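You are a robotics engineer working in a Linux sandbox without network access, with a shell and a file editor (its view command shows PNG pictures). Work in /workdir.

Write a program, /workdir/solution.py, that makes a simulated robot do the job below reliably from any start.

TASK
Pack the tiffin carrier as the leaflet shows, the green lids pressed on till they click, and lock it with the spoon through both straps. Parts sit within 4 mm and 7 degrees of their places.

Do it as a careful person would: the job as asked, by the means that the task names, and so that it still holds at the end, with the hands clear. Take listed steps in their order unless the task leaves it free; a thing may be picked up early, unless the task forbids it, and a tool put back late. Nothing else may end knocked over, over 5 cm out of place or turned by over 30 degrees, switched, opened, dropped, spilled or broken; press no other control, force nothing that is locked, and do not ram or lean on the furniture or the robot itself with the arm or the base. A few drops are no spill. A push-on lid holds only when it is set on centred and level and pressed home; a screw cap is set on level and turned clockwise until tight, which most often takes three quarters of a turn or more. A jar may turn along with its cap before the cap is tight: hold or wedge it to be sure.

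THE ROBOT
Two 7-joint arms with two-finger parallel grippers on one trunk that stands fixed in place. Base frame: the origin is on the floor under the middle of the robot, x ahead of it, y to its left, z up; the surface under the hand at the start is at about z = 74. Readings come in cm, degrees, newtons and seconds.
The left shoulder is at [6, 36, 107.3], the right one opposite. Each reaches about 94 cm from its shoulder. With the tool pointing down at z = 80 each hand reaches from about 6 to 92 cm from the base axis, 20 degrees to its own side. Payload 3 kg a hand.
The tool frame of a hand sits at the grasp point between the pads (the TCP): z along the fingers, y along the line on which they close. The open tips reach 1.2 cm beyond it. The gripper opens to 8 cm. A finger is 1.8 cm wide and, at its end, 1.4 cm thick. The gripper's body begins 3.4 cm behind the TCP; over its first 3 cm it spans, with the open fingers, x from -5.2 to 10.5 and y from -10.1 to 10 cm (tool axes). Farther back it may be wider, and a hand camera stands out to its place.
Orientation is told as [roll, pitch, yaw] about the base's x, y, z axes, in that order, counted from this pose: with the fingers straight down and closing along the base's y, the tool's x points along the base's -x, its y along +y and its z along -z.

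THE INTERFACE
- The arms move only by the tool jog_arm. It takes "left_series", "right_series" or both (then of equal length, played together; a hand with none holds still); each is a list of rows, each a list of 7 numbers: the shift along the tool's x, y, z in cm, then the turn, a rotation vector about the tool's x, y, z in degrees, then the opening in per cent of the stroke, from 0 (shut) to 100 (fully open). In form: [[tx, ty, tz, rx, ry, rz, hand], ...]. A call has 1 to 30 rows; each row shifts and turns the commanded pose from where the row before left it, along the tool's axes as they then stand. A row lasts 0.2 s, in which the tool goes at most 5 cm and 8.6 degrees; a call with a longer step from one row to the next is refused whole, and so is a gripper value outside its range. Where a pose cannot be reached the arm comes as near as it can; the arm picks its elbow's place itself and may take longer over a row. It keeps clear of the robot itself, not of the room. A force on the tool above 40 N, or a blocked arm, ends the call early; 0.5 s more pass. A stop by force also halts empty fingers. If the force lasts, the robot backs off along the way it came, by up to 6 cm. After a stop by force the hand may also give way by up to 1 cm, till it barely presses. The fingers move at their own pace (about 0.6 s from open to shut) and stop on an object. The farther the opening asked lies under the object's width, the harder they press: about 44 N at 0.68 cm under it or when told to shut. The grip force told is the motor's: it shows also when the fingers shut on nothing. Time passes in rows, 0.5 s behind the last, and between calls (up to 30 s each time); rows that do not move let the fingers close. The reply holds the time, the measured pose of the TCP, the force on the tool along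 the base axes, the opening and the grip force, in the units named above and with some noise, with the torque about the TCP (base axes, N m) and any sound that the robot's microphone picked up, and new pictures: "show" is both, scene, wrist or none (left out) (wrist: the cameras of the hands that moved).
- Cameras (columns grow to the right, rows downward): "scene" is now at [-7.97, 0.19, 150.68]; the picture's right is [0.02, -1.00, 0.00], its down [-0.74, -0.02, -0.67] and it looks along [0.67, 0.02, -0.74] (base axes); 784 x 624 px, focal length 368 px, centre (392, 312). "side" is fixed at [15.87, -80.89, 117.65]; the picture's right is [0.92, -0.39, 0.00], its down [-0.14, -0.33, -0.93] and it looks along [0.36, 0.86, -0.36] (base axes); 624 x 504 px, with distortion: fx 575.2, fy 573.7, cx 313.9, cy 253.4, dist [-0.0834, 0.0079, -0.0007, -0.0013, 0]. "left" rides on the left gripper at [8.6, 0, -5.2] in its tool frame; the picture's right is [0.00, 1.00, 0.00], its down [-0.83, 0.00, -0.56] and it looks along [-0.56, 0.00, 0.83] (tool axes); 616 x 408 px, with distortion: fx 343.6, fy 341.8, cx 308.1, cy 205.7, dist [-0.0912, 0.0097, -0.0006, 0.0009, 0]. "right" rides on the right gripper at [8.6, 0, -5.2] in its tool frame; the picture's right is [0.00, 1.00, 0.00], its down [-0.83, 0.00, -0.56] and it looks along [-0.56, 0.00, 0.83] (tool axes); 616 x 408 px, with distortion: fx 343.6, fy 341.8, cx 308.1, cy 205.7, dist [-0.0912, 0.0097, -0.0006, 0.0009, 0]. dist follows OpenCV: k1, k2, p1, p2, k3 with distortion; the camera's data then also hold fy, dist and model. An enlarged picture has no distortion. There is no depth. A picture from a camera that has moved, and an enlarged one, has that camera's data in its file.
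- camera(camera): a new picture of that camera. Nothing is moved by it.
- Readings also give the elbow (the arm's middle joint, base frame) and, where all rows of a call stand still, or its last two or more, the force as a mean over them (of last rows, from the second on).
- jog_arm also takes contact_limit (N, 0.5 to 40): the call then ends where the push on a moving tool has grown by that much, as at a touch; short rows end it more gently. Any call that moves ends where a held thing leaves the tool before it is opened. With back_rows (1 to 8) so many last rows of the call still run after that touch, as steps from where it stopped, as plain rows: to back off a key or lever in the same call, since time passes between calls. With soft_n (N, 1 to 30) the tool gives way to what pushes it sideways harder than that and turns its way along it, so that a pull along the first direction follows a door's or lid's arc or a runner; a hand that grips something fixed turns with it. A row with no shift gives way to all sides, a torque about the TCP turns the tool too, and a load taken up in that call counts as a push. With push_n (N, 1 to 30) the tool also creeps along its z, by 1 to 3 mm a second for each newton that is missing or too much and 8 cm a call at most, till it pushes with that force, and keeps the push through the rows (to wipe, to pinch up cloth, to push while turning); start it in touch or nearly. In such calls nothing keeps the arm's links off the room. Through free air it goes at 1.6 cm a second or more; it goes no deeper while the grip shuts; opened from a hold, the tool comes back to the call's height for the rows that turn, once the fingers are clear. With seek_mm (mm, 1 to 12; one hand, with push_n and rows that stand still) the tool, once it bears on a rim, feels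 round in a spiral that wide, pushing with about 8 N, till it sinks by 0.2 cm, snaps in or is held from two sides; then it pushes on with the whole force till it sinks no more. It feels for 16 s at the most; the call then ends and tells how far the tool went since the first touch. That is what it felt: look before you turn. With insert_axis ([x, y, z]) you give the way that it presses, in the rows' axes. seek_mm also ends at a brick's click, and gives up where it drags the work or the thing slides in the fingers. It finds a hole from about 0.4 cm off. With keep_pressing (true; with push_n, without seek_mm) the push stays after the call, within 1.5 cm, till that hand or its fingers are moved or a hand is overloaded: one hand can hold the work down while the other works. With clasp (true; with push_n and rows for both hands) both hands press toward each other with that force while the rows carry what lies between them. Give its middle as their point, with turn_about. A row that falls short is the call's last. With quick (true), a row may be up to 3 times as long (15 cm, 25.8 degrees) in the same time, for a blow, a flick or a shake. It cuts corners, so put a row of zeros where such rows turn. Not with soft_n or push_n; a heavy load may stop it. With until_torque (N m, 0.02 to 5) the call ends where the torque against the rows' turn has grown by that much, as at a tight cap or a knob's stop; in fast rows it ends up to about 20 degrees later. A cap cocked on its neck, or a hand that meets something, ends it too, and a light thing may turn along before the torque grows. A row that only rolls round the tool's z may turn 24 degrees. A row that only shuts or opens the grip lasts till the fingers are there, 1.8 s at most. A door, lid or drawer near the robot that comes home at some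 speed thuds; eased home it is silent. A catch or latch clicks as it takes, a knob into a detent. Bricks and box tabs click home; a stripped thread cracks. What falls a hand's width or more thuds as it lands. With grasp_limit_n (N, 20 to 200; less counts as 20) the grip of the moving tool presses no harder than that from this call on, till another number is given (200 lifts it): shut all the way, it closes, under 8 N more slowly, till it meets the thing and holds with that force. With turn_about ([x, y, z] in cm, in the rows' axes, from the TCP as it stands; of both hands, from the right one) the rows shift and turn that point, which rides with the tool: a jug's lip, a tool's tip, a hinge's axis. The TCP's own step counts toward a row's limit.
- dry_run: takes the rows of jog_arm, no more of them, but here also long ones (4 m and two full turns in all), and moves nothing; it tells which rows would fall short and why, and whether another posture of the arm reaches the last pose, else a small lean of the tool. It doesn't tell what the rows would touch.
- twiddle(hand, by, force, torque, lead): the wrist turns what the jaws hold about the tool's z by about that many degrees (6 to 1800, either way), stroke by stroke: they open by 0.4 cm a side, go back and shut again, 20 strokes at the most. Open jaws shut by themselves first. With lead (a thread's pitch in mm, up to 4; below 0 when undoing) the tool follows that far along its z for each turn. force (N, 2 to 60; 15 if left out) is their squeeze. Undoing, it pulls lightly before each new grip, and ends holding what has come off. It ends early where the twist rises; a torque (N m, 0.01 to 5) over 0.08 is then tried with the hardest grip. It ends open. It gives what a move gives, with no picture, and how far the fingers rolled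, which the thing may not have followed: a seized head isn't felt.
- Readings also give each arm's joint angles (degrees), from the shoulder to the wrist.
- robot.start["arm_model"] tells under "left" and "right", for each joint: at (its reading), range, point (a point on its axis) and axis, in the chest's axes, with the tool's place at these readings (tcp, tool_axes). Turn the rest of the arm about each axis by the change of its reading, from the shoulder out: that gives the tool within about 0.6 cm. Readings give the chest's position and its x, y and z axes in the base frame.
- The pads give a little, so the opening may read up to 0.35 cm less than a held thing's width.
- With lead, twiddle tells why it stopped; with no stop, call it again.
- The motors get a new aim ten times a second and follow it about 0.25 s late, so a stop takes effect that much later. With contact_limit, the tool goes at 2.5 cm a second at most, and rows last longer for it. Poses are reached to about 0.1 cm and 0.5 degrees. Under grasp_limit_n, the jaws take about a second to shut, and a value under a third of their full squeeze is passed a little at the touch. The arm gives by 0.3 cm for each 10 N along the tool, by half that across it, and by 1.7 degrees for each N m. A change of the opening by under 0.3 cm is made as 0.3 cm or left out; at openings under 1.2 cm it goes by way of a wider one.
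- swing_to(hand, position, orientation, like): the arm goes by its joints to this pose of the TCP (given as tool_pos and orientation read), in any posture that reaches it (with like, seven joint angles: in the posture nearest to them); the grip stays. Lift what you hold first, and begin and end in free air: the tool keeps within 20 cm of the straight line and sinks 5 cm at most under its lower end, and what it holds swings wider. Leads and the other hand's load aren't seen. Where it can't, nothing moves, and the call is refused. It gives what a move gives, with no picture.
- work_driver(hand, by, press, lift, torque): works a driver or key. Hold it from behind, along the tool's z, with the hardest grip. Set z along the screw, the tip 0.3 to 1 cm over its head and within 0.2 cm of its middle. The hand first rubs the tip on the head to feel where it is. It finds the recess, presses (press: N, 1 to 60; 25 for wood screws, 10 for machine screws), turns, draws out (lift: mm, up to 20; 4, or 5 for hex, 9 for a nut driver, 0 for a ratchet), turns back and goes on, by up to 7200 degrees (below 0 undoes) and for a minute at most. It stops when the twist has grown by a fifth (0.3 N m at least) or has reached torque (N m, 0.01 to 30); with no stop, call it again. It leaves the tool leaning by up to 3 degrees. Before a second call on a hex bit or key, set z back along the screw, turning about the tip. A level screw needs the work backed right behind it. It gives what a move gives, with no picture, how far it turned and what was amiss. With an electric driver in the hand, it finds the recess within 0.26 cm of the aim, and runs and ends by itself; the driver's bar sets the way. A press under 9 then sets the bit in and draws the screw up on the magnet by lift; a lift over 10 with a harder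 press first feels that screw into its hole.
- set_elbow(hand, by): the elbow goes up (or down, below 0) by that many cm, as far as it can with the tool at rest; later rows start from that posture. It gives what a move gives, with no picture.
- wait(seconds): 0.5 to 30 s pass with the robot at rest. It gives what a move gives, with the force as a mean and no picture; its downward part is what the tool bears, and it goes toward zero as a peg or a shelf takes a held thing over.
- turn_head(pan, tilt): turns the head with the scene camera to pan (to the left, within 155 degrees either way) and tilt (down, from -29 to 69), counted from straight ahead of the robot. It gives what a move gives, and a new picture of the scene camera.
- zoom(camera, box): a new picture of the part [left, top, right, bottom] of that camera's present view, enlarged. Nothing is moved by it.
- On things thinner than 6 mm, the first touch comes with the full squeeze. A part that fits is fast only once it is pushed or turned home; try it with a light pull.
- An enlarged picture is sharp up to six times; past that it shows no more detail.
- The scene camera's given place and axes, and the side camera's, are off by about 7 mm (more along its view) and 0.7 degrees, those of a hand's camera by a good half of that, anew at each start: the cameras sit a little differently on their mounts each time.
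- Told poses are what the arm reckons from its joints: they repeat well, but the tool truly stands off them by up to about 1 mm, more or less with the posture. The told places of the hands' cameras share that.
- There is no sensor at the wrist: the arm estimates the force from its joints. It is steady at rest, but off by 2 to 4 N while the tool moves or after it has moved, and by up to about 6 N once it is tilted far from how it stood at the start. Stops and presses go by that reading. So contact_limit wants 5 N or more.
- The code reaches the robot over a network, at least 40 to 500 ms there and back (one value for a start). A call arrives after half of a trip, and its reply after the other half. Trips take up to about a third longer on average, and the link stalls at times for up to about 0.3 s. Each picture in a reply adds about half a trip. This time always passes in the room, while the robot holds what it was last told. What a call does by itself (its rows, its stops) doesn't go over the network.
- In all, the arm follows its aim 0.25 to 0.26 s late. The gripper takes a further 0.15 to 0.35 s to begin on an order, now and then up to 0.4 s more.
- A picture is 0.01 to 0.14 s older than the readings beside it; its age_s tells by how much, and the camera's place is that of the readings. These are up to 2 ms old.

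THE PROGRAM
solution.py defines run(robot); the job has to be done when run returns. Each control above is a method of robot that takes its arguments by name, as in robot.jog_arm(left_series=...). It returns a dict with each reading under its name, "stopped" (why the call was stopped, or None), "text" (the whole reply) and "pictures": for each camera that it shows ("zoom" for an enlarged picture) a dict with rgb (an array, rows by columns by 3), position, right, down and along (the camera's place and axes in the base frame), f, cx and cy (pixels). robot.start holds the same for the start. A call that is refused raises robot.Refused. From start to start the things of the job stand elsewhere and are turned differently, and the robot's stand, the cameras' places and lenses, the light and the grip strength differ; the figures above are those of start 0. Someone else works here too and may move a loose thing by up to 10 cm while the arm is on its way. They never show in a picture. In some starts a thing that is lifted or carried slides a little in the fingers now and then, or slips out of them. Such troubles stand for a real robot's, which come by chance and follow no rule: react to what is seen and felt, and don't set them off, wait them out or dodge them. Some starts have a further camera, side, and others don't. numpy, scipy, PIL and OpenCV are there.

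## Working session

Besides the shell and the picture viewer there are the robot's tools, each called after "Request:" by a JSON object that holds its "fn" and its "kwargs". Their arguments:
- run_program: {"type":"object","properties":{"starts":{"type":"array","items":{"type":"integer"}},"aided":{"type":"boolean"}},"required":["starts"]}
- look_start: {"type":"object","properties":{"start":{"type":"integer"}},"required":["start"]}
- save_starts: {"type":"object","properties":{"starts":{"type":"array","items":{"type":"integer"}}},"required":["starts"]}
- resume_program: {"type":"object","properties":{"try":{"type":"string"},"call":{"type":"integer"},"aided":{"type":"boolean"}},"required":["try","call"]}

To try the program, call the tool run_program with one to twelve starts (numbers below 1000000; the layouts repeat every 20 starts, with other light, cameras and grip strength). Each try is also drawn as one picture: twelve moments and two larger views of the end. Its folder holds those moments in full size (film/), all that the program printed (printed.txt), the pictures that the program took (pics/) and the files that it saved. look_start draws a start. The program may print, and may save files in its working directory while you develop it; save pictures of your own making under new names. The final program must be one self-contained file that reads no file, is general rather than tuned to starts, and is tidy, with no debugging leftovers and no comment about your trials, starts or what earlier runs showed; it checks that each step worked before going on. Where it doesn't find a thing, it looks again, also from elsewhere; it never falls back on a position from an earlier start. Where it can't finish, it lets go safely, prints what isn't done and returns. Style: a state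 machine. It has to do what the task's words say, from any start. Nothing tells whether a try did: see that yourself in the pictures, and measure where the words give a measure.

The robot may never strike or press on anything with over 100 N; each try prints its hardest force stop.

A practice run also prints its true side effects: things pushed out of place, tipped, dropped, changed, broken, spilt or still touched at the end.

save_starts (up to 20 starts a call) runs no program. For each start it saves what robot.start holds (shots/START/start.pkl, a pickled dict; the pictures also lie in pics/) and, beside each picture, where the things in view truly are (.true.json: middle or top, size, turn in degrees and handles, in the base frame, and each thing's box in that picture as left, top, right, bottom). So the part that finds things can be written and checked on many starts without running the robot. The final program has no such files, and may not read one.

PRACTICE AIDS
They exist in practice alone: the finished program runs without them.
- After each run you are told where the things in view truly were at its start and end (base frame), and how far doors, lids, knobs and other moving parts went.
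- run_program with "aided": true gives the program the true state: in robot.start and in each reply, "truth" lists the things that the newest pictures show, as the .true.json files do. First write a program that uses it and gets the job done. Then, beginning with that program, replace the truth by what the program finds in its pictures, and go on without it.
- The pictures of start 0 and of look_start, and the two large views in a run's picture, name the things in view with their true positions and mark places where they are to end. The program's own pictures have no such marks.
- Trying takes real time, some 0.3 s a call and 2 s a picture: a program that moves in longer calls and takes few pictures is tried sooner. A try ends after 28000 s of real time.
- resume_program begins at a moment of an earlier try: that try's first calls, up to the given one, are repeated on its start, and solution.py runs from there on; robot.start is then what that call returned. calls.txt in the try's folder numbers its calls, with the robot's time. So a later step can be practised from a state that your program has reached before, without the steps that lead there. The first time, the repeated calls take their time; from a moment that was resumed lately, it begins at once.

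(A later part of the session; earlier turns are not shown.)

```bash
cd /workdir && wc -l src/* && cat src/p0_base.py src/p1_shapes.py
```

```text
   99 src/p0_base.py
  319 src/p1_shapes.py
  334 src/p2_vision.py
  266 src/p3_arm.py
  130 src/p4_world.py
  204 src/p5_plan.py
  553 src/p6_job.py
 1905 total
"""Packs the tiffin carrier in the leaflet's order and locks it with the spoon.

Lengths are in cm and angles in degrees. A pose is a 4x4 matrix. A thing's own
frame has its origin under its middle, z up and x along its straps, ears or shaft.
"""
import collections
import itertools
from typing import NamedTuple

import cv2
import numpy as np
from scipy.spatial import ConvexHull, cKDTree
from scipy.spatial.transform import Rotation

TABLE = 74.0
TRAY_FLOOR = TABLE + 0.4
CRUISE = TABLE + 29.0


# ---------------------------------------------------------------- geometry

def shift(x=0.0, y=0.0, z=0.0):
    pose = np.eye(4)
    pose[:3, 3] = x, y, z
    return pose


def turn(x=0.0, y=0.0, z=0.0):
    """The pose of a rotation vector."""
    pose = np.eye(4)
    pose[:3, :3] = cv2.Rodrigues(np.radians([x, y, z]).astype(float))[0]
    return pose


def turn_of(pose):
    return Rotation.from_matrix(pose[:3, :3]).as_rotvec(degrees=True)


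def inverse(pose):
    return np.linalg.inv(pose)


def apply(pose, points):
    return np.asarray(points, float) @ pose[:3, :3].T + pose[:3, 3]


def unit(vectors):
    return vectors / (np.linalg.norm(vectors, axis=-1, keepdims=True) + 1e-12)


def wrap(angle):
    return (angle + 180.0) % 360.0 - 180.0


def yaw_of(pose):
    """The part of a pose's rotation that is about the vertical."""
    return np.degrees(np.arctan2(pose[1, 0] - pose[0, 1], pose[0, 0] + pose[1, 1]))


def tilt_of(pose):
    return np.degrees(np.arccos(np.clip(pose[2, 2], -1.0, 1.0)))


def upright(position, yaw=0.0):
    return shift(*position) @ turn(z=yaw)


def gap(a, b):
    """The horizontal distance between two poses."""
    return float(np.linalg.norm(a[:2, 3] - b[:2, 3]))


DOWN = np.diag([-1.0, 1.0, -1.0, 1.0])


def hand_pose(position, yaw=0.0, lean=0.0):
    """Fingers down and camera facing yaw; lean raises the camera's side."""
    return upright(position, yaw) @ turn(y=lean) @ DOWN


LENS = np.array([[0.0, -0.8275, -0.5615, 8.6], [1.0, 0.0, 0.0, 0.0],
                 [0.0, -0.5615, 0.8275, -5.2], [0.0, 0.0, 0.0, 1.0]])


def look_pose(target, distance, heading, slope):
    """The hand pose whose camera faces heading and looks down on target by slope."""
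    pose = hand_pose((0, 0, 0), heading, slope - 55.84)
    pose[:3, 3] = np.asarray(target) - apply(pose @ LENS, (0, 0, distance))
    return pose


def abreast(pose, other):
    """The pose, slid along its own x till it is abreast of the other."""
    return pose @ shift(x=(inverse(pose) @ other)[0, 3])


def raised(pose, z):
    """The pose at another height."""
    return shift(z=z - pose[2, 3]) @ pose


# ---------------------------------------------------------------- the parts' shapes

def circle(radius, z, x=0.0, count=48):
    angles = (np.arange(count) + 0.5) * 2 * np.pi / count
    return np.c_[x + radius * np.cos(angles), radius * np.sin(angles), np.full(count, z)]


def barrel(*profile):
    """The corners of a solid of revolution, from (radius, z) pairs."""
    return np.vstack([circle(radius, z) for radius, z in profile])


def box(xs, ys, zs):
    return np.array(list(itertools.product(xs, ys, zs)), float)


def oblong(xs, ys, z):
    return np.array([(xs[i], ys[j], z) for i, j in ((0, 0), (1, 0), (1, 1), (0, 1))], float)


def both_ends(*point_sets):
    return [np.array(points) * (s, s, 1) for points in point_sets for s in (1, -1)]


def along(loop, step):
    """Evenly spread points on a closed loop of corners, and the loop's direction at each."""
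    loop = np.asarray(loop, float)
    sides = np.roll(loop, -1, axis=0) - loop
    lengths = np.linalg.norm(sides, axis=1)
    ends = np.cumsum(lengths)
    count = max(int(ends[-1] / step), 8)
    marks = (np.arange(count) + 0.5) * ends[-1] / count
    side = np.searchsorted(ends, marks)
    left = ((ends[side] - marks) / lengths[side])[:, None]
    return loop[side] + (1 - left) * sides[side], unit(sides[side])


def planes(corners):
    return np.unique(ConvexHull(corners).equations.round(5), axis=0)


def fence(loop):
    """Points on the wall that hangs down from a level loop."""
    top = along(loop, 0.35)[0]
    return np.vstack([top - (0, 0, drop) for drop in np.arange(0.0, top[0, 2], 0.7)])


def pillar(corners):
    """Points on the upright prism around a convex solid."""
    loop = corners[ConvexHull(corners[:, :2]).vertices]
    loop[:, 2] = corners[:, 2].max()
    middle = loop.mean(axis=0)
    tops = [along(middle + part * (loop - middle), 0.9)[0] for part in (0.25, 0.5, 0.75)]
    return np.vstack([fence(loop), *tops])


def disc(colour, radius, z):
    inside = np.vstack([circle(0.75 * radius, z, count=12), circle(0.45 * radius, z, count=6)])
    return colour, inside, circle(radius + 1.0, z, count=16)


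class Shape:
    """What a part looks like and the room that it takes.

    loops: sharp edges. outlined: convex solids whose silhouette shows. solids: other convex
    solids. tube: (radius, height) of an open wall. blob: a colour, points that have it and
    points around that don't. spots: further (colour, points) pairs.
    period: the turn after which it looks the same, 0 if it is round.
    """

    def __init__(self, loops=(), outlined=(), solids=(), tube=None, blob=None, spots=(), period=0,
                 room=None):
        self.loops, self.outlined, self.tube = loops, outlined, tube
        self.blob, self.spots, self.period = blob, spots, period
        self.colours = [blob[:2], *spots] if blob else []
        solids = [*outlined, *solids]
        self.hulls = [planes(corners) for corners in solids]
        if room is None:
            room = [pillar(corners) for corners in solids]
            if tube:
                room += [fence(circle(tube[0] - wall, tube[1])) for wall in (0.0, 0.22)]
        self.take_room(room)

    def take_room(self, clouds):
        self.room = np.vstack(clouds)
        self.middle = (self.room.min(axis=0) + self.room.max(axis=0)) / 2
        self.radius = np.linalg.norm(self.room - self.middle, axis=1).max()

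    def edges(self, eye, step):
        """Points and directions of the edges as seen from eye, all in the part's frame."""
        loops = list(self.loops)
        for corners in self.outlined:
            ahead = unit(corners.mean(axis=0) - eye)
            across = np.linalg.svd(ahead[None])[2][1:]
            flat = (corners - eye) @ across.T / ((corners - eye) @ ahead)[:, None]
            loops.append(corners[cv2.convexHull(np.float32(flat), returnPoints=False)[:, 0]])
        points, directions = zip(*(along(loop, step) for loop in loops))
        return np.vstack(points), np.vstack(directions)

    def hides(self, points, eye):
        """Which of the points it hides from eye, all in the part's frame."""
        rays = unit(eye - points)
        starts = points + 0.2 * rays
        hidden = np.zeros(len(points), bool)
        ahead = np.maximum(((self.middle - starts) * rays).sum(axis=1), 0.0)[:, None]
        near = np.linalg.norm(starts + ahead * rays - self.middle, axis=1) < self.radius
        if not near.any():
            return hidden
        starts, rays = starts[near], rays[near]
        for hull in self.hulls:
            outside = starts @ hull[:, :3].T + hull[:, 3] + 0.02
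            rate = rays @ hull[:, :3].T + 1e-9
            enter = np.where(rate < 0, -outside / rate, 0.0).max(axis=1)
            leave = np.where(rate > 0, -outside / rate, 1e9).min(axis=1)
            hidden[near] |= leave > np.maximum(enter, 0.0)
        if self.tube:
            a = (rays[:, :2] ** 2).sum(axis=1) + 1e-9
            b = (starts[:, :2] * rays[:, :2]).sum(axis=1)
            root = b * b - a * ((starts[:, :2] ** 2).sum(axis=1) - (self.tube[0] - 0.1) ** 2)
            for sign in (-1, 1):
                way = (-b + sign * np.sqrt(np.abs(root))) / a
                z = starts[:, 2] + way * rays[:, 2]
                hidden[near] |= (root > 0) & (way > 0) & (z > 0) & (z < self.tube[1] + 0.05)
        return hidden


STRAP = 5.85
SHOULDER = 16.8
STRAP_TOP = 18.7
HOLE = (17.1, 17.73)
SEAT = 2.55
BAR = 4.95


def frame_shape():
    thick = (STRAP - 0.15, STRAP + 0.15)
    strap = np.vstack([box(thick, (-1.175, 1.175), (1.0, 16.55)),
                       box(thick, (-1.05, 1.05), (SHOULDER,))])
    tongue = np.vstack([box(thick, (-0.875, 0.875), (SHOULDER, 18.05)),
                        box((STRAP - 0.1, STRAP + 0.1), (-0.5, 0.5), (STRAP_TOP,))])
    holes = [oblong((-0.53, 0.53), HOLE, x)[:, (2, 0, 1)] for x in thick]
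    tip = oblong((STRAP - 0.1, STRAP + 0.1), (-0.5, 0.5), STRAP_TOP)
    return Shape(loops=[circle(5.55, 0.95), *both_ends(tip, *holes)],
                 outlined=both_ends(strap, tongue), tube=(5.55, 0.9), period=180,
                 blob=disc("steel", 5.55, 0.9),
                 room=[fence(circle(5.55, 0.95)),
                       *map(fence, both_ends(tip, oblong(thick, (-0.875, 0.875), 18.05),
                                             oblong(thick, (-1.175, 1.175), SHOULDER)))])


def tin_shape(filling):
    tops = [oblong((5.35, 6.67), ys, 4.6) for ys in ((1.31, 1.66), (-1.66, -1.31))]
    ears = [np.vstack([top, top - (0, 0, 2.0)]) for top in tops]
    loops = [circle(5.5, 5.2), circle(5.3, 5.2), *both_ends(*tops)]
    if filling == "steel":
        loops += both_ends(circle(2.22, 1.1, SEAT), circle(2.46, 1.1, SEAT))
    return Shape(loops=loops, solids=[*both_ends(*ears), barrel((5.3, 0.0), (5.3, 0.55))],
                 tube=(5.5, 5.2), period=180, blob=disc(filling, 5.5, 5.2))


def idli_shape(colour):
    return Shape(outlined=[barrel((1.2, 0), (1.92, 0.4), (2.25, 1.15), (1.9, 1.8), (1.0, 2.2))],
                 blob=disc(colour, 2.25, 1.4))


def handle_shape():
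    bar = barrel((0.5, -4.0), (0.76, -3.75), (0.76, 3.75), (0.5, 4.0))[:, (2, 0, 1)] + (0, 0, BAR)
    return Shape(loops=[oblong((-6.9, 6.9), (-1.6, 1.6), 0.3),
                        *both_ends(oblong((STRAP - 0.25, STRAP + 0.25), (-0.97, 0.97), 0.3))],
                 outlined=[bar], solids=[box((-6.9, 6.9), (-1.6, 1.6), (0.0, 0.3))], period=180,
                 blob=("black", circle(0.3, BAR, count=6), circle(2.0, BAR, count=16)),
                 spots=[("black", box((-3, -1.5, 1.5, 3), (0,), (BAR,)))])


SPOON_TIP = np.array([17.3, 0.0, 0.6])


def spoon_shape():
    """Its origin is under the bowl, and its x points to the tip."""
    side = np.array([(2.15, 0.4, 0.72), (SPOON_TIP[0] - 0.8, 0.4, 0.72), (SPOON_TIP[0], 0.2, 0.72)])
    shaft = np.vstack([side, side[::-1] * (1, -1, 1)])
    bowl = barrel((1.0, 0.73), (0.7, 0.3), (0.25, 0.0)) * (2.18, 1.57, 1)
    return Shape(loops=[shaft], outlined=[bowl, np.vstack([shaft, shaft - (0, 0, 0.25)])],
                 period=360, blob=disc("steel", 1.9, 0.7),
                 spots=[("steel", box((4, 7, 10, 13, 16), (0,), (0.7,)))])


def tray_shape(length):
    def rim(inset, z):
        corner = circle(1.8 - inset, z, count=24)
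        return corner + np.sign(corner) * (length / 2 - 1.8, 14.2, 0)

    return Shape(outlined=[np.vstack([rim(0.0, 1.4), rim(0.0, 1.0), rim(0.5, 0.0)])], period=180,
                 blob=("red", along(rim(1.2, 0.6), 3.0)[0], along(rim(-1.5, 0.6), 3.0)[0]),
                 room=[fence(rim(0.0, 1.4)), fence(rim(0.6, 1.4))])


def leaflet_shape():
    front = np.array([(-21, -9.65, 0), (21, -9.65, 0), (21, 4.4, 26.5), (-21, 4.4, 26.5)], float)
    levels = [oblong((-21, 21), (14.05 * part - 9.65, 9.65), 26.5 * part)
              for part in np.linspace(0, 1, 24)]
    marks = np.linspace(-19.5, 19.5, 14)
    return Shape(loops=[front], solids=[np.vstack([front, front[:2] * (1, -1, 1)])], period=360,
                 blob=("paper", box(marks, (-8.8,), (1.6,)),
                       np.vstack([box(marks, (-12,), (0,)), box((-23, 23), (-9, -8, -7), (2,))])),
                 room=[along(level, 1.0)[0] for level in levels])


SHAPES = {
    "leaflet": leaflet_shape(),
    "tin tray": tray_shape(33.0),
    "lunch tray": tray_shape(31.0),
    "frame": frame_shape(),
    "rice tin": tin_shape("yellow"),
    "empty tin": tin_shape("steel"),
    "inner plate": Shape(loops=[circle(4.95, 0.3)],
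                         solids=[barrel((4.95, 0), (4.95, 0.3)), barrel((0.83, 0.3), (0.83, 1.6))],
                         blob=disc("steel", 4.95, 0.3), spots=[("steel", circle(0.3, 1.2, count=4))]),
    "tiffin lid": Shape(loops=[circle(5.55, 0.85)],
                        outlined=[barrel((1.14, 1.1), (1.14, 2.4), (1.0, 2.55))],
                        solids=[barrel((5.55, 0), (5.55, 0.85))],
                        blob=disc("steel", 5.55, 0.9), spots=[("black", circle(0.5, 1.8, count=4))]),
    "chutney pot": Shape(loops=[circle(1.95, 2.6), circle(1.79, 2.6)],
                         solids=[barrel((1.96, 0), (1.96, 2.6))],
                         blob=disc("lime", 1.9, 2.6)),
    "green lid": Shape(outlined=[barrel((2.29, 0), (2.29, 1.1))],
                       blob=disc("green", 2.3, 0.8)),
    "idli": idli_shape("white"),
    "handle": handle_shape(),
    "spoon": spoon_shape(),
}
# In a tin, only its tint tells an idli from the empty ring of a seat.
AMID_STEEL = {"idli": idli_shape("cream")}
TRAYS = ("lunch tray", "tin tray")
FIXTURES = ("leaflet", *TRAYS)


class Thing:
    def __init__(self, name, pose, shape=None):
        self.name, self.pose = name, pose
        self.shape = shape or SHAPES[name]

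    def at(self, pose):
        return Thing(self.name, pose, self.shape)

    @property
    def room(self):
        return apply(self.pose, self.shape.room)

    def hides(self, points, eye):
        back = inverse(self.pose)
        return self.shape.hides(apply(back, points), apply(back, eye))


class Stack(Shape):
    """The frame and what is packed in it, as one shape; the parts' poses are in its frame."""

    def __init__(self, parts):
        self.parts, self.period = parts, 180
        self.blob, self.spots, self.colours = parts[0].shape.blob, (), ()
        self.take_room([part.room for part in parts])

    def edges(self, eye, step):
        points, directions = [], []
        for part in self.parts:
            own = part.shape.edges(apply(inverse(part.pose), eye), step)
            points.append(apply(part.pose, own[0]))
            directions.append(own[1] @ part.pose[:3, :3].T)
        return np.vstack(points), np.vstack(directions)

    def hides(self, points, eye):
        return np.any([part.hides(points, eye) for part in self.parts], axis=0)


# ---------------------------------------------------------------- the hand's shape

def prism(*levels):
    """A convex solid in the tool's frame, from (distance behind the TCP, xs, ys) levels."""
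    return np.vstack([box(xs, ys, (-back,)) for back, xs, ys in levels])


def slab(outline, half_width):
    return np.vstack([box((x,), (-half_width, half_width), (-back,)) for x, back in outline])


def solid_shape(solids):
    return Shape(solids=solids, room=solids)


PALM = solid_shape([
    prism((3.4, (-2.0, 2.0), (-10.3, 10.2)), (8.5, (-3.16, 3.16), (-10.4, 10.2)),
          (12.6, (-3.16, 3.16), (-10.4, 10.2))),
    box((-5.25, -2.8), (-1.75, 1.75), (-4.4, -8.2)),
    slab([(8.0, 6.83), (8.4, 7.77), (3.2, 9.77), (2.8, 8.83)], 0.5),
    slab([(11.1, 6.8), (9.3, 8.15), (7.55, 6.2), (9.4, 4.8)], 1.35),
    np.vstack([circle(4.5, -10.9, count=16), circle(4.5, -26.0, count=16)]),
    box((-4.3, 4.3), (-10.0, 0.0), (-10.9, -15.5))])
FINGER = solid_shape([
    box((-0.9, 0.9), (0.0, 1.4), (1.2, -0.6)),
    prism((0.6, (-0.9, 0.9), (0.8, 1.4)), (2.3, (-1.05, 1.05), (1.2, 2.56)),
          (3.4, (-1.05, 1.05), (1.2, 2.58)))])


def fingers(hand, width):
    return [Thing("finger", hand @ turn(z=side) @ shift(y=width / 2), FINGER) for side in (0, 180)]


def clearance(hand, width, points, enough=3.0):
    """How far the hand stays from the points."""
    points = points[np.linalg.norm(points - apply(hand, (0, 0, -8)), axis=1) < 17 + enough]
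    least = enough
    for part in (Thing("palm", hand, PALM), *fingers(hand, width)):
        local = apply(inverse(part.pose), points)
        local = local[np.linalg.norm(local - part.shape.middle, axis=1) < part.shape.radius + enough]
        for hull in part.shape.hulls:
            least = (local @ hull[:, :3].T + hull[:, 3]).max(axis=1).min(initial=least)
    return least
```

```bash
cd /workdir && cat src/p5_plan.py && cat dev/ed.py dev/f.sh dev/build.sh
```

```text
# ---------------------------------------------------------------- planning

def hold(on, at=(0, 0, 0), lean=0.0):
    """The hand's pose in a part's frame that puts the tool's point `at` on the part's point `on`."""
    pose = hand_pose((0, 0, 0), 0.0, lean)
    pose[:3, 3] = np.array(on) - pose[:3, :3] @ at
    return pose


class Handling(NamedTuple):
    """How a kind of part is taken and put in.

    wide, tight and loose are the openings for taking it, holding it and letting it go; width is
    what the jaws read with it. drop is the height over its place at which it is let go.
    A guided part runs along the straps on its way down. A soft one is pinched lightly. cants are the sideways tilts with which
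    the part may go in, so that the hand's camera gets past a strap."""
    holds: list
    wide: float
    tight: float
    width: float
    loose: float
    drop: float
    guided: bool = False
    soft: bool = False
    cants: tuple = (0.0,)


TIN = Handling([hold((0, y, 4.9)) for y in (-5.33, 5.33)], 2.4, 0.0, 0.34, 1.6, -0.1, True)
HANDLING = {
    "rice tin": TIN,
    "empty tin": TIN,
    "inner plate": Handling([hold((0, 0, 0.9), (-0.3, 0, 0.7), -1.5)], 3.4, 0.0, 1.67, 2.4, 0.0),
    "chutney pot": Handling([hold((0, 0, 2.6), (0.65, 0, -0.2), 13.5)], 5.4, 3.6, 3.9, 4.4, 0.45,
                            cants=(-5.3, 5.3)),
    "green lid": Handling([hold((0, 0, 1.1), (0.55, 0, 0.63), 15)], 6.0, 4.3, 4.56, 5.0, 0.7),
    "idli": Handling([hold((0, 0, 1.1), (0.4, 0, 0.75), 17)], 6.0, 4.43, 4.25, 4.85, 0.8, soft=True),
    "tiffin lid": Handling([hold((0, 0, 2.3), lean=lean) for lean in (0, 15)],
                           4.0, 0.0, 2.28, 3.4, -0.1, True),
    "handle": Handling([hold((0, 0, BAR + 0.3))], 3.4, 0.0, 1.46, 3.0, -0.05, True),
    "spoon": Handling([hold((0, 0, 0.73), (0, 0, 0.4), lean) for lean in (-18, -9, 0)],
                      4.2, 0.0, 2.82, 4.2, 0.0),
}
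PRESS = hold((0, 0, 1.1), (-0.8, 0, 1.2), 14)


class Step(NamedTuple):
    """A part, the part that it goes on, its height in the carrier and its way from the middle."""
    name: str
    base: str
    height: float
    seat: float = 0.0


STEPS = [
    Step("rice tin", "frame", 0.4),
    Step("inner plate", "rice tin", 3.2),
    Step("empty tin", "frame", 5.0),
    *[Step("chutney pot", "empty tin", 5.6, SEAT)] * 2,
    *[Step("green lid", "chutney pot", 7.8)] * 2,
    Step("empty tin", "frame", 9.6),
    *[Step("idli", "empty tin", 10.2, SEAT)] * 2,
    Step("tiffin lid", "empty tin", 14.2),
    Step("handle", "frame", SHOULDER),
    Step("spoon", "frame", 16.78, -9.7),
]
SPOON_WAY = 16.0


class Plan(NamedTuple):
    """An arm takes a thing, turned by twist, with a hold, to a place in the carrier's frame.

    take and put tell how hard the two ends are; release is the pose in which it lets go."""
    take: float
    put: float
    arm: Arm
    thing: Thing
    twist: np.ndarray
    hold: np.ndarray
    place: np.ndarray
    release: np.ndarray


def twists(name):
    """The turns that leave a part as it was."""
    return [turn(z=angle) for angle in np.arange(0.0, 360.0, SHAPES[name].period or 15.0)]


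def entry(name, place):
    """Where a part is held before it goes to its place."""
    return place @ shift(x=-SPOON_WAY) if name == "spoon" else raised(place, STRAP_TOP + 0.7)


def is_packed(parts, name, pose):
    """Whether a part of that form is already at that pose in the carrier's frame."""
    return any(np.linalg.norm(part.pose[:3, 3] - pose[:3, 3]) < 2.0
               for part in parts if HANDLING.get(part.name) is HANDLING[name])


def free_seats(parts, step):
    """For each free seat of the step, the poses in which the part may sit there."""
    bases = [part.pose for part in parts if part.name == step.base]
    for base, side in itertools.product(bases, (0, 180) if step.seat else (0,)):
        spot = raised(base @ turn(z=side) @ shift(x=step.seat), step.height)
        if base[2, 3] > bases[-1][2, 3] - 1.0 and not is_packed(parts, step.name, spot):
            yaw = yaw_of(spot) if SHAPES[step.name].period else 0.0
            yield [upright(spot[:3, 3], yaw) @ twist for twist in twists(step.name)]


def easiest(arm, ways, opening, obstacles, misses=(), least_room=-0.15):
    """The cost and the number of the easiest of the ways; each is a list of hand poses."""
    costs = []
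    for way in ways:
        room = min(clearance(hand, opening, obstacles) for hand in way)
        tried = sum(gap(miss, way[0]) < 1.5 and np.trace(inverse(miss) @ way[0]) > 3.8
                    for miss in misses)
        costs.append(8.0 * np.exp(-room / 0.4) + 2.0 * tried if room > least_room else np.inf)
    best = np.inf, 0
    for index in np.argsort(costs):
        if costs[index] >= best[0] - 0.05:
            break
        hands = *ways[index], raised(ways[index][-1], CRUISE)
        best = min(best, (costs[index] + max(arm.strain(hand, obstacles) for hand in hands), index))
    return best


def best_plan(arms, world, step):
    """The easiest way to do the step, or else to lift its part; None if there is none.

    Of two seats, the harder one comes first, while there is still a choice of parts."""
    handling, carrier = HANDLING[step.name], world.carrier
    seats = list(free_seats(carrier.shape.parts, step))
    misplaced = [thing for thing in world.named(step.name) if world.in_carrier(thing)]
    opening = handling.loose if misplaced else handling.wide
    turns = twists(step.name)
    plans = [[] for _ in seats]
    for arm, grasp in itertools.product(arms, handling.holds):
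        takes = []
        for thing in misplaced or world.named(step.name):
            ways = [[thing.pose @ twist @ grasp] for twist in turns]
            cost, index = easiest(arm, ways, opening, world.obstacles(thing), world.misses,
                                  -0.5 if misplaced else -0.15)
            cost += 0.03 * max(0.0, -arm.sign * (thing.pose[1, 3] - carrier.pose[1, 3]))
            takes.append((cost, thing, turns[index]))
        take, thing, twist = min(takes, key=lambda option: option[0])
        for options, places in zip(plans, seats) if take < np.inf else ():
            ends = [(place, shift(z=handling.drop) @ place @ turn(x=cant))
                    for place in places for cant in handling.cants]
            ways = [[carrier.pose @ pose @ grasp for pose in (release, entry(step.name, release))]
                    for _, release in ends]
            put, index = easiest(arm, ways, handling.loose, world.obstacles(*misplaced), world.misses)
            options.append(Plan(take, put, arm, thing, twist, grasp, *ends[index]))

    def cost(plan):
        return plan.take + min(plan.put, 100.0)

    best = sorted((min(options, key=cost) for options in plans if options), key=cost)
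    best = [plan for plan in best if plan.put < np.inf] or best
    return next(iter(best if step.name == "spoon" else best[::-1]), None)


def press_pose(arms, world, lid):
    """The arm and the hand's pose that press a lid best, or None."""
    ways = [[upright(lid.pose[:3, 3], yaw_of(world.carrier.pose)) @ twist @ PRESS]
            for twist in twists(lid.name)]
    options = [(*easiest(arm, ways, 0.0, world.obstacles()), arm) for arm in arms]
    cost, index, arm = min(options, key=lambda option: option[0] + 0.3 * (option[2] is not arms[0]))
    return (arm, ways[index][0]) if cost < np.inf else None


def resting_place(arm, world, name, in_hand, near):
    """A free pose on or between the trays, close to near, where the arm can put a part down."""
    trays = np.vstack([tray.room for tray in world.named(*TRAYS)] or [np.zeros((1, 3))])
    obstacles = world.obstacles()
    taken = cKDTree(obstacles[:, :2])
    spots = grid(*np.c_[trays.min(axis=0) + 5, trays.max(axis=0) - 5][:2], 2.0)
    for spot in sorted(spots, key=lambda spot: gap(shift(*spot), near)):
        for yaw in range(0, 360, 45):
            pose = upright(spot + (0, 0, world.floor(shift(*spot))), yaw_of(near) + yaw)
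            hand = pose @ inverse(in_hand)
            if (taken.query(apply(pose, SHAPES[name].room[::5])[:, :2])[0].min() > 3.0
                    and clearance(hand, HANDLING[name].wide, obstacles) > 1.0
                    and arm.strain(hand, obstacles) < 1.5):
                return pose
    return None


def side_look(helper, holder, world, spoon, way):
    """Where the other arm sees the spoon's tip from the side, clear of the holder's way; or None."""
    obstacles = np.vstack([world.obstacles(), spoon.room, *map(holder.body, way)])
    hiders = [Thing("palm", way[0], PALM), *fingers(way[0], holder.width)]
    tip = apply(spoon.pose, SPOON_TIP)
    options = []
    for distance, slope, aside in itertools.product((27, 35), (20, 32), range(0, 360, 15)):
        aslant = np.cos(np.radians(aside)) ** 2
        hand = look_pose(tip, distance, yaw_of(spoon.pose) + aside, slope)
        room = clearance(hand, helper.width, obstacles, 6.0) if aslant < 0.8 else 0.0
        strain = helper.strain(hand, obstacles) if room > 3.5 else np.inf
        if strain < np.inf:
            share = Camera(hand @ LENS, helper.mount, hiders).share(spoon, world.others())
            options.append((strain + 2 * aslant + distance / 20 + slope / 30 - 0.3 * room - 2 * share
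                            + gap(hand, shift(*helper.points[0])) / 50, hand))
    return min(options, key=lambda option: option[0], default=(0, None))[1]
def sub(f,a,b,n=1):
    s=open(f).read(); assert s.count(a)>=1,(f,a); open(f,'w').write(s.replace(a,b) if n==0 else s.replace(a,b,n))
def between(f,a,b,new):
    s=open(f).read(); i=s.index(a); j=s.index(b,i) if b else len(s); open(f,'w').write(s[:i]+new+s[j:])
P0,P1,P2,P3,P4,P5,P6=['/workdir/src/'+n+'.py' for n in 'p0_base p1_shapes p2_vision p3_arm p4_world p5_plan p6_job'.split()]
W='/workdir/dev/wrap.py'
f () 
{ 
    awk -v a=$2 -v b=$3 '/^#/{n=substr($1,2)+0} n>=a&&n<=b' runs/$1/log.txt | sed 's/ cpu=[0-9]*//; s/stopped in row \([0-9]*\) ([a-z ]*): the force on the tool changed.*\[\] /TOUCH row \1 /' | cut -c1-${4:-150}
}
#!/bin/bash
cd /workdir; cat src/p*.py > solution.py; [ "$1" = final ] || cat dev/wrap.py >> solution.py; python3 -m py_compile solution.py && wc -l solution.py
```

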